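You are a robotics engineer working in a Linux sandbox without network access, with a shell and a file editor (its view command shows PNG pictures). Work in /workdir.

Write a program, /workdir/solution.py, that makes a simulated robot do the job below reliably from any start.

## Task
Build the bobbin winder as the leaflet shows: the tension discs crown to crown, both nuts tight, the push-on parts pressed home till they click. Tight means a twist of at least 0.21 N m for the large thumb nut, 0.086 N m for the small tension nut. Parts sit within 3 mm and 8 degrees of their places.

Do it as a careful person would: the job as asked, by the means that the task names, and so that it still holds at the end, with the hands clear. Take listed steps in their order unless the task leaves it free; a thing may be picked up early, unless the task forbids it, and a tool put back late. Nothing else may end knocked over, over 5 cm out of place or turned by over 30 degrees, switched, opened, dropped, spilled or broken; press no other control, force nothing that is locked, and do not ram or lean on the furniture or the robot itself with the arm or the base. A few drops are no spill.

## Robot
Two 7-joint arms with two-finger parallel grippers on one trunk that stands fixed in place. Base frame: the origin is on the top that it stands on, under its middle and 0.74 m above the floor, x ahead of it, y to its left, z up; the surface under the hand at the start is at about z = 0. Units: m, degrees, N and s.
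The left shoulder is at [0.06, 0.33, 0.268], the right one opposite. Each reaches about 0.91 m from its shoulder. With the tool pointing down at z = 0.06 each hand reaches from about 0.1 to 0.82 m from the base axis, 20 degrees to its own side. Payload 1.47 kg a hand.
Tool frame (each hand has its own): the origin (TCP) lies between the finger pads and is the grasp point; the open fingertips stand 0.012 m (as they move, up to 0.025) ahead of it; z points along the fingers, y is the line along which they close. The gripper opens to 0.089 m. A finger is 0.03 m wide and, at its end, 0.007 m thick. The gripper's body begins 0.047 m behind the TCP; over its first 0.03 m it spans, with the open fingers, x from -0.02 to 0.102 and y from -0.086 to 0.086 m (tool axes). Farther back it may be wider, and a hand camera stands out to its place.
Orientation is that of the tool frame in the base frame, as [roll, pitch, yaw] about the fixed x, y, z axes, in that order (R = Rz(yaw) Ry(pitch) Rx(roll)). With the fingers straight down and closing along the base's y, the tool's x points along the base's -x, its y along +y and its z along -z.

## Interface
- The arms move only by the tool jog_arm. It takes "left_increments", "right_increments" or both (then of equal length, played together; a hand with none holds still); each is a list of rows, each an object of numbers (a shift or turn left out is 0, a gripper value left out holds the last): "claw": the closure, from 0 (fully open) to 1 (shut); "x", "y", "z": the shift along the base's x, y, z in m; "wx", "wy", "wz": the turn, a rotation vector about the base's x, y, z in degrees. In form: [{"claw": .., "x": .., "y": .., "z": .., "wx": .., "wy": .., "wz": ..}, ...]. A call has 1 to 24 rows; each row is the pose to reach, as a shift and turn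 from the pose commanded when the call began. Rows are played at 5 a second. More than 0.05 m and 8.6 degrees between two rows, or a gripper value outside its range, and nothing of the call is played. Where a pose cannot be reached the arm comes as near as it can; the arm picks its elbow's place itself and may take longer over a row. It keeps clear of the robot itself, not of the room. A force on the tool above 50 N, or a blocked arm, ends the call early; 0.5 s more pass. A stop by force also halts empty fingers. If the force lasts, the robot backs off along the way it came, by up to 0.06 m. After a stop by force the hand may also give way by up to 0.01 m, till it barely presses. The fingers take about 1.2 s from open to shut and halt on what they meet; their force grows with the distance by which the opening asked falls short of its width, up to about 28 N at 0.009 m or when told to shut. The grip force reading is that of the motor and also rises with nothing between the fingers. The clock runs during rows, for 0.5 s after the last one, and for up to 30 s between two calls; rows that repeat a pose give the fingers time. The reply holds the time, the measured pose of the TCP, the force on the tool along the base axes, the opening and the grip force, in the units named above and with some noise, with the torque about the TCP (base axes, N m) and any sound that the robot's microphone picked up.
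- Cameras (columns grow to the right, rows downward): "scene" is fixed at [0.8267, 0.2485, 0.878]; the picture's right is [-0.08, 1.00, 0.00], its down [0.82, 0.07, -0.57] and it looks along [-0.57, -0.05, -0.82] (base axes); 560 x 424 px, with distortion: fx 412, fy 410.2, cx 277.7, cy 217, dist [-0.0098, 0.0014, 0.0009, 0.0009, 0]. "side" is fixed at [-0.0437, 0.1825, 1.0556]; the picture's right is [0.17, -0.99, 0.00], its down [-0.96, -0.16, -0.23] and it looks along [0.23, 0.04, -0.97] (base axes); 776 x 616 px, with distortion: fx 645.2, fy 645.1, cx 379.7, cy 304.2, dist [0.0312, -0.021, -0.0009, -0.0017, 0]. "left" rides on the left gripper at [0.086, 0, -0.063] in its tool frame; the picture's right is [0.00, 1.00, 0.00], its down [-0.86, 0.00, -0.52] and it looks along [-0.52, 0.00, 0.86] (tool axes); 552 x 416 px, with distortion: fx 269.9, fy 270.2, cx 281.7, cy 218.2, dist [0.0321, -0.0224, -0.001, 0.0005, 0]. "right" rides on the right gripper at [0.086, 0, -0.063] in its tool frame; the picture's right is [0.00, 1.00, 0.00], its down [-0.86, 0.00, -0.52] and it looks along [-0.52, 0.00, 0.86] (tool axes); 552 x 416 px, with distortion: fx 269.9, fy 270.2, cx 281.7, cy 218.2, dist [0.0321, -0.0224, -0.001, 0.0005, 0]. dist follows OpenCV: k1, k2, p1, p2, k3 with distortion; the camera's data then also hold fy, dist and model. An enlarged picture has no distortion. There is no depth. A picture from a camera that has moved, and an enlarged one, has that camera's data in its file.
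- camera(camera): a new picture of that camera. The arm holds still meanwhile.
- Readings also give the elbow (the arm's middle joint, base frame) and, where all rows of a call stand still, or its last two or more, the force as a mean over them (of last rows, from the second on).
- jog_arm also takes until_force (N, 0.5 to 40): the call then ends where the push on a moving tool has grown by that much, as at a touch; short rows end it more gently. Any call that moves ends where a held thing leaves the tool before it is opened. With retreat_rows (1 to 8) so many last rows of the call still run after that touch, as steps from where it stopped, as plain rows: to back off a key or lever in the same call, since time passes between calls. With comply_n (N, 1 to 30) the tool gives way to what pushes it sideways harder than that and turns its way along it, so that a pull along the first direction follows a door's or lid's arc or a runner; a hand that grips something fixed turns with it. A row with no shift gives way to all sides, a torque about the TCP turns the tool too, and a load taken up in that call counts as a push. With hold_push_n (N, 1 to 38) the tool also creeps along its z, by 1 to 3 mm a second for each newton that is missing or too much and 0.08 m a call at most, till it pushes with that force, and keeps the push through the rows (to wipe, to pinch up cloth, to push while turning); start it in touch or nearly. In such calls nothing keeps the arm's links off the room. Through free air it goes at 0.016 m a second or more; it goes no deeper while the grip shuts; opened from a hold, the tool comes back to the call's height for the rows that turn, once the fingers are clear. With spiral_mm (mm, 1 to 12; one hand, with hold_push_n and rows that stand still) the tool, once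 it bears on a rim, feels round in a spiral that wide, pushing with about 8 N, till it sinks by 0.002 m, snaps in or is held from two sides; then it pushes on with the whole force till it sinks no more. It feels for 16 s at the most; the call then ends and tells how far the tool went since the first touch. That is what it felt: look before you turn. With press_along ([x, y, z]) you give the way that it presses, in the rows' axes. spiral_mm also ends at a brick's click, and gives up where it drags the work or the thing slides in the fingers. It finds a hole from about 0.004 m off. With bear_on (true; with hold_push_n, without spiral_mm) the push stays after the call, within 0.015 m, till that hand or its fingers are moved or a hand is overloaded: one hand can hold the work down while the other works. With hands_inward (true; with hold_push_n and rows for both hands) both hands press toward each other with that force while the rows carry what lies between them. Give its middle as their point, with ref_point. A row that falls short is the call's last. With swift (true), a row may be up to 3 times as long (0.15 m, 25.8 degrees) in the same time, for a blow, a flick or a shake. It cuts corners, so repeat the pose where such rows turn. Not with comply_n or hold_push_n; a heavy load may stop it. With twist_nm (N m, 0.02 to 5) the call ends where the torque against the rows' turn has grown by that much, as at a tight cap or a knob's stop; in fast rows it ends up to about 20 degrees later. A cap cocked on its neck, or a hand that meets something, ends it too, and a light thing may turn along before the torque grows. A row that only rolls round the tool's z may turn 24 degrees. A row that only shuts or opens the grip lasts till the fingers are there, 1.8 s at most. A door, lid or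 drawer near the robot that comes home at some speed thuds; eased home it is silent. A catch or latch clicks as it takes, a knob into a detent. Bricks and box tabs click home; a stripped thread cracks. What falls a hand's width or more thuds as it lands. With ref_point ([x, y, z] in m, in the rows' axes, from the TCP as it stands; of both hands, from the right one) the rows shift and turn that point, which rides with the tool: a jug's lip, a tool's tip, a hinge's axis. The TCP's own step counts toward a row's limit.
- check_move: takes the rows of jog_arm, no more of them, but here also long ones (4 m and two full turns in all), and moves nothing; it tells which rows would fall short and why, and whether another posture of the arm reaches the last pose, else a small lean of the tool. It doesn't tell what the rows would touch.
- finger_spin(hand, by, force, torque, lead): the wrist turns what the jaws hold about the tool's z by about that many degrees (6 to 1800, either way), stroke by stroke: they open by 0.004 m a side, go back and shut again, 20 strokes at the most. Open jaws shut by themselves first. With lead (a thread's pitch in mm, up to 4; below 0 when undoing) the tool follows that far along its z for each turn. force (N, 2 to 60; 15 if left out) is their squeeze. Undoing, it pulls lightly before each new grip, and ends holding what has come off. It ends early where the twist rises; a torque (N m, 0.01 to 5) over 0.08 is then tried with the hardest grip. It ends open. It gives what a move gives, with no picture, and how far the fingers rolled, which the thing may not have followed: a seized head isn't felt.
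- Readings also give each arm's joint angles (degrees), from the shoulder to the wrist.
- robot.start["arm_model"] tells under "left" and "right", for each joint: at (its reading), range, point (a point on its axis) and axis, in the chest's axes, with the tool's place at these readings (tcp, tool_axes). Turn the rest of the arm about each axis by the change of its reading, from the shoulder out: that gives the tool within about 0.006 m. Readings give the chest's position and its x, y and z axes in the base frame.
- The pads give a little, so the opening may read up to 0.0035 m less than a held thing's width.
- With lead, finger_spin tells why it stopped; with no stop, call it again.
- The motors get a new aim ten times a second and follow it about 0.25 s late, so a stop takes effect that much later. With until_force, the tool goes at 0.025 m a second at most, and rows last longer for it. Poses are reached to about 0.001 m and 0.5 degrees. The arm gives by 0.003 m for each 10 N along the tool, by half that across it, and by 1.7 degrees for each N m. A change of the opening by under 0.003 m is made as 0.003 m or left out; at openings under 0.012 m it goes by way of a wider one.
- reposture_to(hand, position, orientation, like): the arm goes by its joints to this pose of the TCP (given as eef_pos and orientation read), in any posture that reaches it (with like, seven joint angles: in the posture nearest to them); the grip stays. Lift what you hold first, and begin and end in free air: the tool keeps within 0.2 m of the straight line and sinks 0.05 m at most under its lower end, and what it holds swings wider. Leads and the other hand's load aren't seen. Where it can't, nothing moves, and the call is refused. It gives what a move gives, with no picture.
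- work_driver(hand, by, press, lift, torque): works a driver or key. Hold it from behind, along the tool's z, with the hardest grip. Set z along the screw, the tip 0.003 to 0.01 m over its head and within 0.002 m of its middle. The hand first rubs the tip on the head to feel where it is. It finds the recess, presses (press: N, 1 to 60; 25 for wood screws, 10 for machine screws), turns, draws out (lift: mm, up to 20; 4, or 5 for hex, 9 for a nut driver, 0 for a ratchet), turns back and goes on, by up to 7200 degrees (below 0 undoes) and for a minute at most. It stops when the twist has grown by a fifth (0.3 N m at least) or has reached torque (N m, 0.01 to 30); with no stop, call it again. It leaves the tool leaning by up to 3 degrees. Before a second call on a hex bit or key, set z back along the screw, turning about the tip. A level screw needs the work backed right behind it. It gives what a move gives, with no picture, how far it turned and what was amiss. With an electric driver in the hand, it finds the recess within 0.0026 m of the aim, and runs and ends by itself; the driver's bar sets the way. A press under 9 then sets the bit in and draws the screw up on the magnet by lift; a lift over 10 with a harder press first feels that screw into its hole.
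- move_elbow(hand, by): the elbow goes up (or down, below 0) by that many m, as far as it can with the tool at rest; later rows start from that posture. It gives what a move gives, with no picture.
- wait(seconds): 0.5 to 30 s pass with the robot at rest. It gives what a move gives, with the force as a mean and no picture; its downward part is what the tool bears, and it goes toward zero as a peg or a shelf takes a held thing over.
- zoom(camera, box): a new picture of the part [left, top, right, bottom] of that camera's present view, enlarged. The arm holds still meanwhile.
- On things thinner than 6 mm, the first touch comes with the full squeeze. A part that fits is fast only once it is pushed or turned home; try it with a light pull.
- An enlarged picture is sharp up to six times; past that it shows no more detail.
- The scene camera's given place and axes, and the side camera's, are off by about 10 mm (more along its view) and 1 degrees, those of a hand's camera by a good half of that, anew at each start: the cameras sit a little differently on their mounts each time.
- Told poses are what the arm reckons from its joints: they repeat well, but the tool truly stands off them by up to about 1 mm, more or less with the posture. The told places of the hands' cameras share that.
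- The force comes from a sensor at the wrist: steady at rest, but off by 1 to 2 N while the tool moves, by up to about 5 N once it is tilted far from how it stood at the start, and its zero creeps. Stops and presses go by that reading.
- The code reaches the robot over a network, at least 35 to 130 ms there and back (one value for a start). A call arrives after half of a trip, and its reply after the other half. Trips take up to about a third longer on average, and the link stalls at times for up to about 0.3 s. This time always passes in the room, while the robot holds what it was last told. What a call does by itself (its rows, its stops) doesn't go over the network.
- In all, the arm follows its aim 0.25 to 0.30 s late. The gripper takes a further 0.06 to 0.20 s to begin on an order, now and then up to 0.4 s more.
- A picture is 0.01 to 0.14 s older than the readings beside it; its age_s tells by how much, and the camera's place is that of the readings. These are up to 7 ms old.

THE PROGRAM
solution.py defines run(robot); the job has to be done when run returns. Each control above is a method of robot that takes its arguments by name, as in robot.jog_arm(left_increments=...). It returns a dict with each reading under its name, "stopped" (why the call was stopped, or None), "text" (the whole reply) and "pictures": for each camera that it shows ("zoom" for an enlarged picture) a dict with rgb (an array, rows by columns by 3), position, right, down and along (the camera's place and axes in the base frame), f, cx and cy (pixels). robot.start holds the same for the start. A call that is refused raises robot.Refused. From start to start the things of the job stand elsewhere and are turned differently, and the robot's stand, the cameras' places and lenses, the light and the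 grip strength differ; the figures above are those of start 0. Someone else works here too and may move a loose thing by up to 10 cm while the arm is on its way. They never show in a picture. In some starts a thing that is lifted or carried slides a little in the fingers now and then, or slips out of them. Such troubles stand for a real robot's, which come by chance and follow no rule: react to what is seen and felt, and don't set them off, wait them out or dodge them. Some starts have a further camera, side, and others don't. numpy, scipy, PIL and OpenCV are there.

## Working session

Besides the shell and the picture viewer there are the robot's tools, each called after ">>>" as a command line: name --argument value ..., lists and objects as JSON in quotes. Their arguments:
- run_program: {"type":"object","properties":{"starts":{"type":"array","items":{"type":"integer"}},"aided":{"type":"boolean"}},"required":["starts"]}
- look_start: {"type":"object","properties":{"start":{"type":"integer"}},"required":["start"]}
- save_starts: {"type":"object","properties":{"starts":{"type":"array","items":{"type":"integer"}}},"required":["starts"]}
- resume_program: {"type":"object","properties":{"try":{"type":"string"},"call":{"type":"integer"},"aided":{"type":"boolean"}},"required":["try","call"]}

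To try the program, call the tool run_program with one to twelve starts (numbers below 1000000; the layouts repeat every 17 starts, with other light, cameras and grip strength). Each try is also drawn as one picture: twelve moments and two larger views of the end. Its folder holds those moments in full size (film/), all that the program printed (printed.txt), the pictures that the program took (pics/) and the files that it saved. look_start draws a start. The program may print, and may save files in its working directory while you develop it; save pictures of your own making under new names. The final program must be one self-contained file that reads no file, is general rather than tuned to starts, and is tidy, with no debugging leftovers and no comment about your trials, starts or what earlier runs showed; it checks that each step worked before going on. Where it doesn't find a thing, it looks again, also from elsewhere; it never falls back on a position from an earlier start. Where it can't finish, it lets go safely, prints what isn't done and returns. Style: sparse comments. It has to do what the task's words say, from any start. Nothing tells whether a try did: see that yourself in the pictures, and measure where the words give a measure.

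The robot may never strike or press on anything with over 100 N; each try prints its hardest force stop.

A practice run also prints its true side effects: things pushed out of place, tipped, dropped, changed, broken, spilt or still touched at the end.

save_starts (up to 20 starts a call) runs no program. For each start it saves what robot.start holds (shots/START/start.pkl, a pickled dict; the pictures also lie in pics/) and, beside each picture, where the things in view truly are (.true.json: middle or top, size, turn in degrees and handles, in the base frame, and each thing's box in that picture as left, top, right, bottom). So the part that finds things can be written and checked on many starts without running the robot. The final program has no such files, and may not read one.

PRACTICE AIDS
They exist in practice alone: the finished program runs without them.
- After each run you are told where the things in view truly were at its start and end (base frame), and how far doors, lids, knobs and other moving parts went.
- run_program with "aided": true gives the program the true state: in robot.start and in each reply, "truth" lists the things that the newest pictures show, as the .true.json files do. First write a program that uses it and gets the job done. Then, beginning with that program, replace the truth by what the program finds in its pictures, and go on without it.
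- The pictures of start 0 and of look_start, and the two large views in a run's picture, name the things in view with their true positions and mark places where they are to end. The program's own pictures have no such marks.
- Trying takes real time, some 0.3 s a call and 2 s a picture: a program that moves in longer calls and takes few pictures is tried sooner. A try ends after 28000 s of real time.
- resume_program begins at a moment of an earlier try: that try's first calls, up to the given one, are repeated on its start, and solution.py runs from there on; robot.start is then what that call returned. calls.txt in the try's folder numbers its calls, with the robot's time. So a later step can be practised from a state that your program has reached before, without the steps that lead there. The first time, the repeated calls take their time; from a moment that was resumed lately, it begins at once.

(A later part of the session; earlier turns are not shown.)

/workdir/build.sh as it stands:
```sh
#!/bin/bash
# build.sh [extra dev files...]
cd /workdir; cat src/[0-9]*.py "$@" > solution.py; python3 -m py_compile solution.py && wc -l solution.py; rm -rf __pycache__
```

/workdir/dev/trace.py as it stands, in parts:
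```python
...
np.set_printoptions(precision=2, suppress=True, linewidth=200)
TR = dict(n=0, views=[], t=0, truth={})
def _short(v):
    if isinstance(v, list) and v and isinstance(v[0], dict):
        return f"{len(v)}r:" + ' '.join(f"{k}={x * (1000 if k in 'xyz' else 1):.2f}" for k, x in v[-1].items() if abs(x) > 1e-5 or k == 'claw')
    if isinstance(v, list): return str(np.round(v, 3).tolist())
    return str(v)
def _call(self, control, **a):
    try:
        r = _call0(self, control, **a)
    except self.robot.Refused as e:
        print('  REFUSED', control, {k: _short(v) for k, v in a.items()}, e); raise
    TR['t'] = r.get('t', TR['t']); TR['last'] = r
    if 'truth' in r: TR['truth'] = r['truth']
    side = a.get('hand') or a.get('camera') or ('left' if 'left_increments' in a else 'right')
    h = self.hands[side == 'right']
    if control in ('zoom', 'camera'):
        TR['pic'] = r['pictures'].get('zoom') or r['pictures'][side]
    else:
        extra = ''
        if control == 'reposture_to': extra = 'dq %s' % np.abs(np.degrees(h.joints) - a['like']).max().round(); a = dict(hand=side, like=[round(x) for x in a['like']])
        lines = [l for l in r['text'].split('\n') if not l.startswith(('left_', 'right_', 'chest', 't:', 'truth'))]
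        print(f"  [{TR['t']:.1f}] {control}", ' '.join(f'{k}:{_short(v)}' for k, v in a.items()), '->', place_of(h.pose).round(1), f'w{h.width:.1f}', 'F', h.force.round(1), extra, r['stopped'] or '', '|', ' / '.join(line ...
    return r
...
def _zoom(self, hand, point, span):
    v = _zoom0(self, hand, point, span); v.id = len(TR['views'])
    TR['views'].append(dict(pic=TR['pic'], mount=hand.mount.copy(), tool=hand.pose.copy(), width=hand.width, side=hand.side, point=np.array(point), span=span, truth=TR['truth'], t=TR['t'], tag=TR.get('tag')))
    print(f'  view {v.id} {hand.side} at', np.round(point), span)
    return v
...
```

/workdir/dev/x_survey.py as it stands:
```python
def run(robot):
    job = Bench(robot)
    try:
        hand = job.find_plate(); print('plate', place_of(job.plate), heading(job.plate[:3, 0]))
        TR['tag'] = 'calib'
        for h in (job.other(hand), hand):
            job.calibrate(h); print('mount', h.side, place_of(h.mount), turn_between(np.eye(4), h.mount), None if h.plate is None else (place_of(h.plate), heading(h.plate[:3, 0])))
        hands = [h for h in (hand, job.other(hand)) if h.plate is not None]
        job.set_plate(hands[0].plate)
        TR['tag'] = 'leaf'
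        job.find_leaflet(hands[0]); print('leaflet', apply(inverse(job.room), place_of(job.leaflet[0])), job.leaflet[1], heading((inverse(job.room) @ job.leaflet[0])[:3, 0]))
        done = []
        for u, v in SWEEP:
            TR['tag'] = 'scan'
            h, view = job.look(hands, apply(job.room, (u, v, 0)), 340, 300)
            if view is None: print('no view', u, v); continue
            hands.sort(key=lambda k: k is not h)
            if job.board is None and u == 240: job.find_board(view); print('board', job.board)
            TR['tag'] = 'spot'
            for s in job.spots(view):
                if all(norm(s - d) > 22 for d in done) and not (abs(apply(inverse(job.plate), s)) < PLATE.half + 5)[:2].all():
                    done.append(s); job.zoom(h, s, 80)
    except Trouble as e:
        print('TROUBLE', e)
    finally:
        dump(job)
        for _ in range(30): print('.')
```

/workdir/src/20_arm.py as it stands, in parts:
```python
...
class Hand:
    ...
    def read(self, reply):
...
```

>>> run_program --starts '[0,2,4,8]' --aided true

```text
start 0: the program ran to its end; ended at 101 s after 146 calls; force stops 0; side effects: none; picture: runs/009_start0/film.png
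truly, at the start (base frame, m): axle bush middle [0.32, 0.433, 0.012], turned 97.0 degrees; drive wheel middle [0.618, 0.34, 0.013], turned 71.0 degrees; flat washer middle [0.17, 0.057, 0.021], turned -135.0 degrees; bobbin spindle middle [0.436, 0.312, 0.018], turned 147.0 degrees; steel bobbin middle [0.408, 0.418, 0.006], turned -159.0 degrees; tension disc middle [0.131, 0.018, 0.022], turned -135.0 degrees; tension disc middle [0.092, -0.021, 0.022], turned -135.0 degrees; tension spring middle [0.19, -0.014, 0.018], turned -65.0 degrees; felt pad middle [0.209, 0.018, 0.022], turned -135.0 degrees; mint thread spool middle [0.039, -0.155, 0.028], turned 16.0 degrees; large thumb nut middle [0.251, 0.348, 0.008], turned -65.0 degrees; crank knob middle [0.495, 0.156, 0.01], turned -21.0 degrees; rubber tyre middle [0.131, -0.06, 0.024], turned -135.0 degrees; small tension nut middle [0.507, 0.491, 0.006], turned 167.0 degrees; guide post middle [0.308, 0.027, 0.007], turned -25.0 degrees; spool pin middle [0.247, -0.021, 0.047], turned -135.0 degrees
truly, at the end (base frame, m): axle bush middle [0.32, 0.433, 0.012], turned 97.0 degrees; drive wheel middle [0.618, 0.34, 0.013], turned 71.0 degrees; flat washer middle [0.17, 0.057, 0.021], turned -135.0 degrees; bobbin spindle middle [0.436, 0.312, 0.018], turned 147.0 degrees; steel bobbin middle [0.408, 0.418, 0.006], turned -159.0 degrees; tension disc middle [0.131, 0.018, 0.022], turned -135.0 degrees; tension disc middle [0.092, -0.021, 0.022], turned -135.0 degrees; tension spring middle [0.19, -0.014, 0.018], turned -65.0 degrees; felt pad middle [0.209, 0.018, 0.022], turned -135.0 degrees; mint thread spool middle [0.039, -0.155, 0.028], turned 16.0 degrees; large thumb nut middle [0.251, 0.348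, 0.008], turned -65.0 degrees; crank knob middle [0.495, 0.156, 0.01], turned -21.0 degrees; rubber tyre middle [0.131, -0.06, 0.024], turned -135.0 degrees; small tension nut middle [0.507, 0.491, 0.006], turned 167.0 degrees; guide post middle [0.308, 0.027, 0.007], turned -25.0 degrees; spool pin middle [0.247, -0.021, 0.047], turned -135.0 degrees
  [73.6] reposture_to hand:right like:[56, 25, 0, 92, -11, 48, -147] -> [441.6 200.8 214.6] w88.3 F [ 0.1  0.7 -0.4] dq 3.0  | 
  [74.7] wait seconds:0.5 -> [441.6 199.9 214.7] w88.3 F [ 0.3  0.7 -0.6]   | 
  view 29 right at [555. 266.   0.] 300
  view 30 right at [445. 323.   8.] 80
  view 31 right at [633. 342.   8.] 80
  view 32 right at [642. 385.   8.] 80
  view 33 right at [642. 300.   8.] 80
  view 34 right at [589. 376.   8.] 80
  [76.8] reposture_to hand:right like:[72, 33, 0, 78, -10, 53, -148] -> [299.6 320.8 214.4] w88.3 F [ 0.   0.1 -0.6] dq 1.0  | 
  [77.9] wait seconds:0.5 -> [299.  320.8 215.1] w88.3 F [ 0.2  0.5 -0.7]   | 
  view 35 right at [392. 414.   0.] 300
  view 36 right at [323. 441.   8.] 80
  view 37 right at [411. 409.   8.] 80
  view 38 right at [508. 489.   8.] 80
  view 39 right at [751. 443.   8.] 80
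  view 40 right at [325. 311.   8.] 80
  [80.5] reposture_to hand:left like:[59, -32, -39, 106, -20, 100, 111] -> [410.9 329.5 419.6] w88.8 F [ 0.5 -0.5 -0.1] dq 2.0  | 
  [82.1] reposture_to hand:right like:[43, 17, 40, 98, -11, 70, -154] -> [171.9 199.1 244.8] w88.3 F [ 0.2  0.  -0.2] dq 1.0  | 
  [83.2] wait seconds:0.5 -> [172.1 199.3 244.8] w88.3 F [ 0.1  0.1 -0.3]   | 
  view 41 right at [202. 251.   0.] 300
  view 42 right at [257. 347.   8.] 80
  view 43 right at [ 65. 262.   8.] 80
  [86.1] reposture_to hand:left like:[79, -32, -39, 106, -20, 100, 111] -> [388.8 210.6 419.6] w88.8 F [-0.3  0.5  0.4] dq 6.0  | 
  [87.1] reposture_to hand:right like:[44, 16, 39, 94, -10, 74, -155] -> [172.  200.  269.4] w88.3 F [ 0.   0.5 -0.4] dq 0.0  | 
  [91.2] reposture_to hand:right like:[99, -9, 0, 119, 0, 69, 9] -> [ -9.4  95.4 269.2] w88.3 F [-0.1  0.4 -0.3] dq 4.0  | 
  [92.1] reposture_to hand:right like:[99, -8, 0, 123, 0, 65, 9] -> [ -9.5  96.7 245.1] w88.3 F [0.  0.1 0.4] dq 5.0  | 
  [93.2] wait seconds:0.5 -> [ -9.5  96.4 245. ] w88.3 F [0.2 0.2 0. ]   | 
  view 44 right at [-10.  38.   0.] 300
  view 45 right at [-191. -130.    8.] 80
  [96.3] reposture_to hand:left like:[90, -56, -30, 117, -27, 113, 131] -> [295.6 244.7 420. ] w88.8 F [0.  0.6 0.6] dq 6.0  | 
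  [99.3] reposture_to hand:right like:[0, -64, 37, 150, 33, 89, -88] -> [ 202.1 -131.7  244.5] w88.3 F [0.2 0.7 0.2] dq 3.0  | 
  [100.4] wait seconds:0.5 -> [ 202.  -131.3  244.8] w88.3 F [0.1 0.7 0.3]   | 
  view 46 right at [ 218. -188.    0.] 300
  view 47 right at [ 172. -132.    8.] 80
no view -400 0
.
.
.
.
.
.
.
.
.
.
.
.
.
.
.
.
.
.
.
.
.
.
.
.
.
.
.
.
.
.

start 2: the program ran to its end; ended at 99 s after 147 calls; force stops 0; side effects: none; picture: runs/009_start2/film.png
truly, at the start (base frame, m): axle bush middle [0.324, 0.274, 0.012], turned -140.0 degrees; drive wheel middle [0.463, 0.489, 0.013], turned 48.0 degrees; flat washer middle [0.17, 0.057, 0.021], turned -135.0 degrees; bobbin spindle middle [0.397, 0.308, 0.018], turned -60.0 degrees; steel bobbin middle [0.445, 0.179, 0.006], turned 146.0 degrees; tension disc middle [0.131, 0.018, 0.022], turned -135.0 degrees; tension disc middle [0.092, -0.021, 0.022], turned -135.0 degrees; tension spring middle [0.166, -0.01, 0.019], turned -153.0 degrees; felt pad middle [0.209, 0.018, 0.022], turned -135.0 degrees; mint thread spool middle [0.106, 0.188, 0.028], turned -52.0 degrees; large thumb nut middle [0.259, 0.266, 0.008], turned 44.0 degrees; crank knob middle [0.458, 0.26, 0.01], turned -78.0 degrees; rubber tyre middle [0.131, -0.06, 0.024], turned -135.0 degrees; small tension nut middle [0.558, 0.156, 0.006], turned -51.0 degrees; guide post middle [0.052, -0.124, 0.007], turned 85.0 degrees; spool pin middle [0.247, -0.021, 0.047], turned -135.0 degrees
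truly, at the end (base frame, m): axle bush middle [0.324, 0.274, 0.012], turned -140.0 degrees; drive wheel middle [0.463, 0.489, 0.013], turned 48.0 degrees; flat washer middle [0.17, 0.057, 0.021], turned -135.0 degrees; bobbin spindle middle [0.397, 0.308, 0.018], turned -60.0 degrees; steel bobbin middle [0.445, 0.179, 0.006], turned 146.0 degrees; tension disc middle [0.131, 0.018, 0.022], turned -135.0 degrees; tension disc middle [0.092, -0.021, 0.022], turned -135.0 degrees; tension spring middle [0.166, -0.01, 0.019], turned -153.0 degrees; felt pad middle [0.209, 0.018, 0.022], turned -135.0 degrees; mint thread spool middle [0.106, 0.188, 0.028], turned -52.0 degrees; large thumb nut middle [0.259, 0.266, 0.008], turned 44.0 degrees; crank knob middle [0.458, 0.26, 0.01], turned -78.0 degrees; rubber tyre middle [0.131, -0.06, 0.024], turned -135.0 degrees; small tension nut middle [0.558, 0.156, 0.006], turned -51.0 degrees; guide post middle [0.052, -0.124, 0.007], turned 85.0 degrees; spool pin middle [0.247, -0.021, 0.047], turned -135.0 degrees
 w88.9 F [ 0.   0.  -0.5] dq 3.0  | 
  [75.1] wait seconds:0.5 -> [442.3 196.3 214.8] w88.9 F [ 0.1  0.1 -0.5]   | 
  view 26 right at [556. 262.   0.] 300
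  view 27 right at [393. 306.   8.] 80
  view 28 right at [456. 246.   8.] 80
  view 29 right at [508. 463.   8.] 80
  view 30 right at [586. 135.   8.] 80
  view 31 right at [566. 118.   8.] 80
  [76.8] reposture_to hand:right like:[72, 33, 0, 78, -10, 53, -148] -> [301.6 319.2 214. ] w88.9 F [-0.2 -0.5  0. ] dq 0.0  | 
  [77.9] wait seconds:0.5 -> [302.4 318.8 215.1] w88.9 F [ 0.1 -0.1 -0.2]   | 
  view 32 right at [395. 412.   0.] 300
  view 33 right at [455. 273.   8.] 80
  view 34 right at [483. 491.   8.] 80
  view 35 right at [491. 448.   8.] 80
  view 36 right at [425. 513.   8.] 80
  view 37 right at [329. 307.   8.] 80
  [81.0] reposture_to hand:left like:[59, -32, -39, 106, -20, 100, 111] -> [409.2 330.7 419.6] w88.9 F [-0.4 -0.4 -0.1] dq 3.0  | 
  [82.6] reposture_to hand:right like:[43, 17, 40, 97, -12, 70, -154] -> [173.4 201.  245.4] w88.9 F [ 0.  -0.2 -0.2] dq 1.0  | 
  [83.7] wait seconds:0.5 -> [173.2 201.  244.9] w88.9 F [ 0.4  0.1 -0.4]   | 
  view 38 right at [202. 252.   0.] 300
  view 39 right at [334. 279.   8.] 80
  view 40 right at [257. 269.   8.] 80
  view 41 right at [100. 200.   8.] 80
  [86.5] reposture_to hand:left like:[79, -32, -39, 106, -20, 100, 111] -> [388.5 211.5 419.6] w88.9 F [-0.1  0.   0. ] dq 6.0  | 
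  [87.4] reposture_to hand:right like:[43, 16, 41, 94, -11, 74, -154] -> [173.4 201.5 269.9] w88.9 F [-0.3 -0.6 -0.2] dq 0.0  | 
  [91.4] reposture_to hand:right like:[100, -8, 0, 118, 0, 69, 10] -> [-12.5 101.1 269.6] w88.9 F [-0.3 -0.6 -0.2] dq 4.0  | 
  [92.2] reposture_to hand:right like:[100, -7, 0, 122, 0, 65, 10] -> [-12.2 101.  244.2] w88.9 F [ 0.3 -0.1  0. ] dq 5.0  | 
  [93.3] wait seconds:0.5 -> [-12.2 101.  244.7] w88.9 F [ 0.  -0.2 -0.1]   | 
  view 42 right at [-12.  43.   0.] 300
  view 43 right at [  46. -139.    8.] 80
  [96.2] reposture_to hand:left like:[90, -56, -30, 117, -27, 113, 131] -> [295.1 244.4 419.7] w88.9 F [0.1 0.1 0.2] dq 6.0  | 
  [98.1] reposture_to hand:right like:[44, -42, 0, 150, 0, 73, -1] -> [ 253.  -145.6  245.2] w88.9 F [ 0.1  0.  -0.1] dq 1.0  | 
  [99.2] wait seconds:0.5 -> [ 252.5 -144.7  245.2] w88.9 F [ 0.2 -0.2 -0.2]   | 
  view 44 right at [ 211. -186.    0.] 300
  view 45 right at [ 172. -127.   20.] 80
  view 46 right at [213. -94.   8.] 80
no view -400 0
.
.
.
.
.
.
.
.
.
.
.
.
.
.
.
.
.
.
.
.
.
.
.
.
.
.
.
.
.
.

start 4: the program ran to its end; ended at 137 s after 127 calls; force stops 0; side effects: none; picture: runs/009_start4/film.png
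truly, at the start (base frame, m): axle bush middle [0.188, 0.417, 0.012], turned -44.0 degrees; drive wheel middle [0.237, 0.133, 0.013], turned 10.0 degrees; flat washer middle [0.08, -0.04, 0.021], turned -90.0 degrees; steel bobbin middle [0.239, 0.412, 0.006], turned -69.0 degrees; tension disc middle [0.08, -0.095, 0.022], turned -90.0 degrees; tension disc middle [0.08, -0.15, 0.022], turned -90.0 degrees; tension spring middle [0.161, -0.103, 0.019], turned -89.0 degrees; felt pad middle [0.135, -0.04, 0.022], turned -90.0 degrees; mint thread spool middle [0.29, -0.027, 0.028], turned -35.0 degrees; large thumb nut middle [-0.029, 0.277, 0.008], turned 19.0 degrees; crank knob middle [0.074, 0.455, 0.01], turned -31.0 degrees; rubber tyre middle [0.135, -0.15, 0.024], turned -90.0 degrees; small tension nut middle [0.261, 0.302, 0.006], turned -55.0 degrees; guide post middle [-0.048, -0.14, 0.007], turned 50.0 degrees; spool pin middle [0.19, -0.04, 0.047], turned -90.0 degrees; spool stopper middle [0.19, -0.15, 0.027], turned -90.0 degrees
truly, at the end (base frame, m): axle bush middle [0.188, 0.417, 0.012], turned -44.0 degrees; drive wheel middle [0.237, 0.133, 0.013], turned 10.0 degrees; flat washer middle [0.08, -0.04, 0.021], turned -90.0 degrees; bobbin spindle middle [0.006, 0.115, 0.018], turned -132.0 degrees; steel bobbin middle [0.239, 0.412, 0.006], turned -69.0 degrees; tension disc middle [0.08, -0.095, 0.022], turned -90.0 degrees; tension disc middle [0.08, -0.15, 0.022], turned -90.0 degrees; tension spring middle [0.161, -0.103, 0.019], turned -89.0 degrees; felt pad middle [0.135, -0.04, 0.022], turned -90.0 degrees; mint thread spool middle [0.29, -0.027, 0.028], turned -35.0 degrees; large thumb nut middle [-0.029, 0.277, 0.008],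 turned 19.0 degrees; crank knob middle [0.074, 0.455, 0.01], turned -31.0 degrees; rubber tyre middle [0.135, -0.15, 0.024], turned -90.0 degrees; small tension nut middle [0.261, 0.302, 0.006], turned -55.0 degrees; guide post middle [-0.048, -0.14, 0.007], turned 50.0 degrees; spool pin middle [0.19, -0.04, 0.047], turned -90.0 degrees
8 left at [ 89. 445.   8.] 80
  view 39 left at [191. 416.   8.] 80
  view 40 left at [264. 299.   8.] 80
  view 41 left at [240. 415.   8.] 80
  [108.9] reposture_to hand:left like:[-95, -48, 0, 156, -6, 89, -19] -> [ 17.  495.7 214.7] w88.5 F [-0.8  0.4 -0.5] dq 3.0  | 
  [110.0] wait seconds:0.5 -> [ 389.2 -210.4  419.9] w88.8 F [ 0.2 -0.1  0.4]   | 
  view 42 left at [-17. 369.   0.] 300
  view 43 left at [ 63. 466.   8.] 80
  view 44 left at [107. 391.   8.] 80
  [115.8] reposture_to hand:left like:[125, -62, 0, 158, 0, 84, -130] -> [-50.  175.3 244.7] w88.5 F [-0.5 -0.2  0. ] dq 1.0  | 
  [116.9] wait seconds:0.5 -> [ 389.2 -210.4  419.9] w88.8 F [0.3 0.1 0.5]   | 
  view 45 left at [-34. 119.   0.] 300
  view 46 left at [ 56. -18.  20.] 80
  view 47 left at [  2. 117.   8.] 80
  view 48 left at [48. 42.  8.] 80
  view 49 left at [86.  5.  8.] 80
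  [120.0] reposture_to hand:right like:[132, -48, 0, 129, 0, 99, -33] -> [ -88.7 -166.7  384.2] w88.8 F [ 0.   0.2 -0.2] dq 4.0  | 
  [121.3] reposture_to hand:right like:[132, -54, 0, 155, 0, 79, -33] -> [ -88.4 -165.9  244.8] w88.8 F [-0.3 -0.1 -0.1] dq 3.0  | 
  [122.4] wait seconds:0.5 -> [ -88.7 -166.   244.9] w88.8 F [-0.5  0.   0. ]   | 
  view 50 right at [ -32. -181.    0.] 300
  view 51 right at [115. -25.  20.] 80
  view 52 right at [ -59. -151.    8.] 80
  view 53 right at [ -43. -132.    8.] 80
  view 54 right at [-47. -28.   8.] 80
  [125.1] reposture_to hand:right like:[129, -48, 2, 129, 1, 98, -35] -> [ -89.  -166.2  385. ] w88.8 F [-0.5 -0.4  0.2] dq 3.0  | 
  [127.3] reposture_to hand:right like:[61, -56, -10, 132, 0, 90, 32] -> [ 209.3 -149.2  407.1] w88.8 F [ 0.1 -0.6  0. ] dq 3.0  | 
  [128.9] reposture_to hand:right like:[26, -30, 0, 119, 0, 91, 41] -> [ 345.2 -194.3  385. ] w88.8 F [-0.3 -0.1  0. ] dq 1.0  | 
  [130.2] reposture_to hand:right like:[26, -31, 0, 143, 0, 68, 41] -> [ 345.1 -194.   244.6] w88.8 F [-0.6 -0.3  0.2] dq 2.0  | 
  [131.3] wait seconds:0.5 -> [ 345.1 -193.9  244.6] w88.8 F [-0.6 -0.3  0.5]   | 
  view 55 right at [ 288. -178.    0.] 300
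  view 56 right at [ 220. -174.   20.] 80
  view 57 right at [140.   1.   8.] 80
  view 58 right at [239. -51.   8.] 80
  [135.5] reposture_to hand:left like:[-6, -68, -37, 151, -34, 92, -38] -> [168.3 534.8 245. ] w88.5 F [ 0.2  0.2 -0.1] dq 0.0  | 
  [136.7] wait seconds:0.5 -> [ 345.1 -193.9  244.6] w88.8 F [-0.5 -0.2  0.2]   | 
  view 59 left at [112. 550.   0.] 300
.
.
.
.
.
.
.
.
.
.
.
.
.
.
.
.
.
.
.
.
.
.
.
.
.
.
.
.
.
.

start 8: the program ran to its end; ended at 94 s after 158 calls; force stops 0; side effects: none; picture: runs/009_start8/film.png
truly, at the start (base frame, m): axle bush middle [0.162, 0.15, 0.012], turned -30.0 degrees; drive wheel middle [0.662, 0.242, 0.013], turned -125.0 degrees; flat washer middle [0.156, 0.049, 0.018], turned -134.0 degrees; bobbin spindle middle [0.31, 0.501, 0.018], turned -151.0 degrees; steel bobbin middle [0.479, 0.18, 0.006], turned 170.0 degrees; tension disc middle [0.131, 0.018, 0.022], turned -135.0 degrees; tension disc middle [0.092, -0.021, 0.022], turned -135.0 degrees; tension spring middle [0.15, -0.02, 0.019], turned -130.0 degrees; felt pad middle [0.209, 0.018, 0.022], turned -135.0 degrees; mint thread spool middle [0.374, 0.003, 0.028], turned -133.0 degrees; large thumb nut middle [0.55, 0.335, 0.008], turned 55.0 degrees; crank knob middle [0.481, 0.364, 0.01], turned 17.0 degrees; rubber tyre middle [0.131, -0.06, 0.024], turned -135.0 degrees; small tension nut middle [0.519, 0.218, 0.006], turned -43.0 degrees; guide post middle [0.316, 0.021, 0.007], turned -90.0 degrees; spool pin middle [0.247, -0.021, 0.047], turned -135.0 degrees
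truly, at the end (base frame, m): axle bush middle [0.162, 0.15, 0.012], turned -30.0 degrees; drive wheel middle [0.662, 0.242, 0.013], turned -125.0 degrees; flat washer middle [0.156, 0.049, 0.018], turned -134.0 degrees; bobbin spindle middle [0.31, 0.501, 0.018], turned -151.0 degrees; steel bobbin middle [0.479, 0.18, 0.006], turned 170.0 degrees; tension disc middle [0.131, 0.018, 0.022], turned -135.0 degrees; tension disc middle [0.092, -0.021, 0.022], turned -135.0 degrees; tension spring middle [0.15, -0.02, 0.019], turned -130.0 degrees; felt pad middle [0.209, 0.018, 0.022], turned -135.0 degrees; mint thread spool middle [0.374, 0.003, 0.028], turned -133.0 degrees; large thumb nut middle [0.55, 0.335, 0.008], turned 55.0 degrees; crank knob middle [0.481, 0.364, 0.01], turned 17.0 degrees; rubber tyre middle [0.131, -0.06, 0.024], turned -135.0 degrees; small tension nut middle [0.519, 0.218, 0.006], turned -43.0 degrees; guide post middle [0.316, 0.021, 0.007], turned -90.0 degrees; spool pin middle [0.247, -0.021, 0.047], turned -135.0 degrees
80
  view 28 right at [ 97. -28.  20.] 80
  view 29 right at [174. -96.  20.] 80
  view 30 right at [ 32. -47.   8.] 80
  view 31 right at [211.  17.  20.] 80
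  view 32 right at [  3. -92.   8.] 80
  view 33 right at [167.  88.   8.] 80
  view 34 right at [208.  45.  20.] 80
  [76.9] reposture_to hand:right like:[43, 26, 0, 89, 12, 50, 141] -> [522.4 138.  214.6] w88.7 F [0.5 0.1 0.3] dq 1.0  | 
  [78.0] wait seconds:0.5 -> [522.1 137.9 214.5] w88.7 F [0.2 0.5 0.3]   | 
  view 35 right at [556. 265.   0.] 300
  view 36 right at [562. 333.   8.] 80
  view 37 right at [644. 215.   8.] 80
  view 38 right at [677. 249.   8.] 80
  view 39 right at [467. 356.   8.] 80
  view 40 right at [809. 456.   8.] 80
  view 41 right at [503. 359.   8.] 80
  view 42 right at [695. 201.   8.] 80
  view 43 right at [624. 272.   8.] 80
  view 44 right at [432. 173.   8.] 80
  [80.8] reposture_to hand:right like:[59, 35, 0, 76, 11, 54, 144] -> [393.  282.1 213.9] w88.7 F [0.1 0.6 0.4] dq 0.0  | 
  [82.0] wait seconds:0.5 -> [393.1 282.6 214.6] w88.7 F [0.2 0.5 0.3]   | 
  view 45 right at [393. 414.   0.] 300
  view 46 right at [312. 496.   8.] 80
  view 47 right at [591. 668.   8.] 80
  view 48 right at [173. 526.   8.] 80
  view 49 right at [336. 687.   8.] 80
  view 50 right at [235. 597.   8.] 80
  view 51 right at [265. 637.   8.] 80
  [84.5] reposture_to hand:right like:[73, 14, 0, 96, 0, 69, 148] -> [217.1 194.7 244.9] w88.7 F [0.  0.5 0.4] dq 2.0  | 
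  [85.7] wait seconds:0.5 -> [217.3 194.9 244.6] w88.7 F [0.3 0.6 0.2]   | 
  view 52 right at [202. 251.   0.] 300
  view 53 right at [159. 149.   8.] 80
  view 54 right at [314. 446.   8.] 80
  [88.2] reposture_to hand:right like:[92, -23, 0, 137, 0, 66, 107] -> [ 46.1  23.8 245.1] w88.7 F [0.4 0.4 0.3] dq 4.0  | 
  [89.3] wait seconds:0.5 -> [ 46.4  24.  245.1] w88.7 F [0.2 0.6 0.3]   | 
  view 55 right at [-10.  39.   0.] 300
  view 56 right at [-131.  237.    8.] 80
  view 57 right at [-176.   37.    8.] 80
  view 58 right at [-81. -49.   8.] 80
  view 59 right at [ 68. -35.   8.] 80
  view 60 right at [ 63. -95.   8.] 80
  [92.4] reposture_to hand:right like:[29, -50, 0, 154, 0, 77, 59] -> [ 267.4 -217.1  244.5] w88.7 F [0.4 0.4 0.3] dq 1.0  | 
  [93.6] wait seconds:0.5 -> [ 267.1 -216.6  244.6] w88.7 F [0.3 0.6 0.3]   | 
  view 61 right at [ 216. -187.    0.] 300
  view 62 right at [232.   2.  20.] 80
  view 63 right at [ 167. -131.    8.] 80
no view -400 0
.
.
.
.
.
.
.
.
.
.
.
.
.
.
.
.
.
.
.
.
.
.
.
.
.
.
.
.
.
.
```

```bash
cd /workdir; ls -la --time-style=full-iso runs/*/out.pkl | tail -5
```

```text
-rw-r--r-- 1 agent agent 52099722 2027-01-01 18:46:42.228854190 +0000 runs/007_start3/out.pkl
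-rw-r--r-- 1 agent agent 36838925 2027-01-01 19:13:20.180903597 +0000 runs/009_start0/out.pkl
-rw-r--r-- 1 agent agent 36145263 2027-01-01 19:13:16.592903486 +0000 runs/009_start2/out.pkl
-rw-r--r-- 1 agent agent 45162998 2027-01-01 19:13:52.096904584 +0000 runs/009_start4/out.pkl
-rw-r--r-- 1 agent agent 47937552 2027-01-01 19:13:17.040903500 +0000 runs/009_start8/out.pkl
```

```bash
cd /workdir && python3 - <<'E'
s=open('dev/trace.py').read()
s=s.replace("TR = dict(n=0, views=[], t=0, truth={})\n","""TR = dict(n=0, views=[], t=0, truth={})
import builtins
def log(*a):
    if 'f' not in TR: TR['f'] = open('log.txt', 'w')
    builtins.print(*a, file=TR['f'], flush=True)
def print(*a):
    builtins.print(*a); log('PRINT', *a)
""")
s=s.replace("print('  REFUSED'","log('  REFUSED'").replace("""        print(f"  [{TR""","""        log(f"  [{TR""").replace("    print(f'  view","    log(f'  view")
s=s.replace("if not l.startswith(('left_', 'right_', 'chest', 't:', 'truth'))]","if not l.startswith(('left_', 'right_', 'chest', 't:', 'truth', 'left joints', 'right joints', 'stopped in row'))]")
s=s.replace("""        if control == 'reposture_to':""","""        if control == 'wait': h = TR.get('hand', h)
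        TR['hand'] = h
        if control == 'reposture_to':""").replace("r['stopped'] or ''","(r['stopped'] or '')[:90]")
open('dev/trace.py','w').write(s)
s=open('dev/x_survey.py').read()
s=s.replace("        for _ in range(30): print('.')\n","").replace("print('","log('").replace("log('TROUBLE","print('TROUBLE")
open('dev/x_survey.py','w').write(s)
E
./build.sh dev/trace.py dev/x_survey.py
```

```text
1044 solution.py
```

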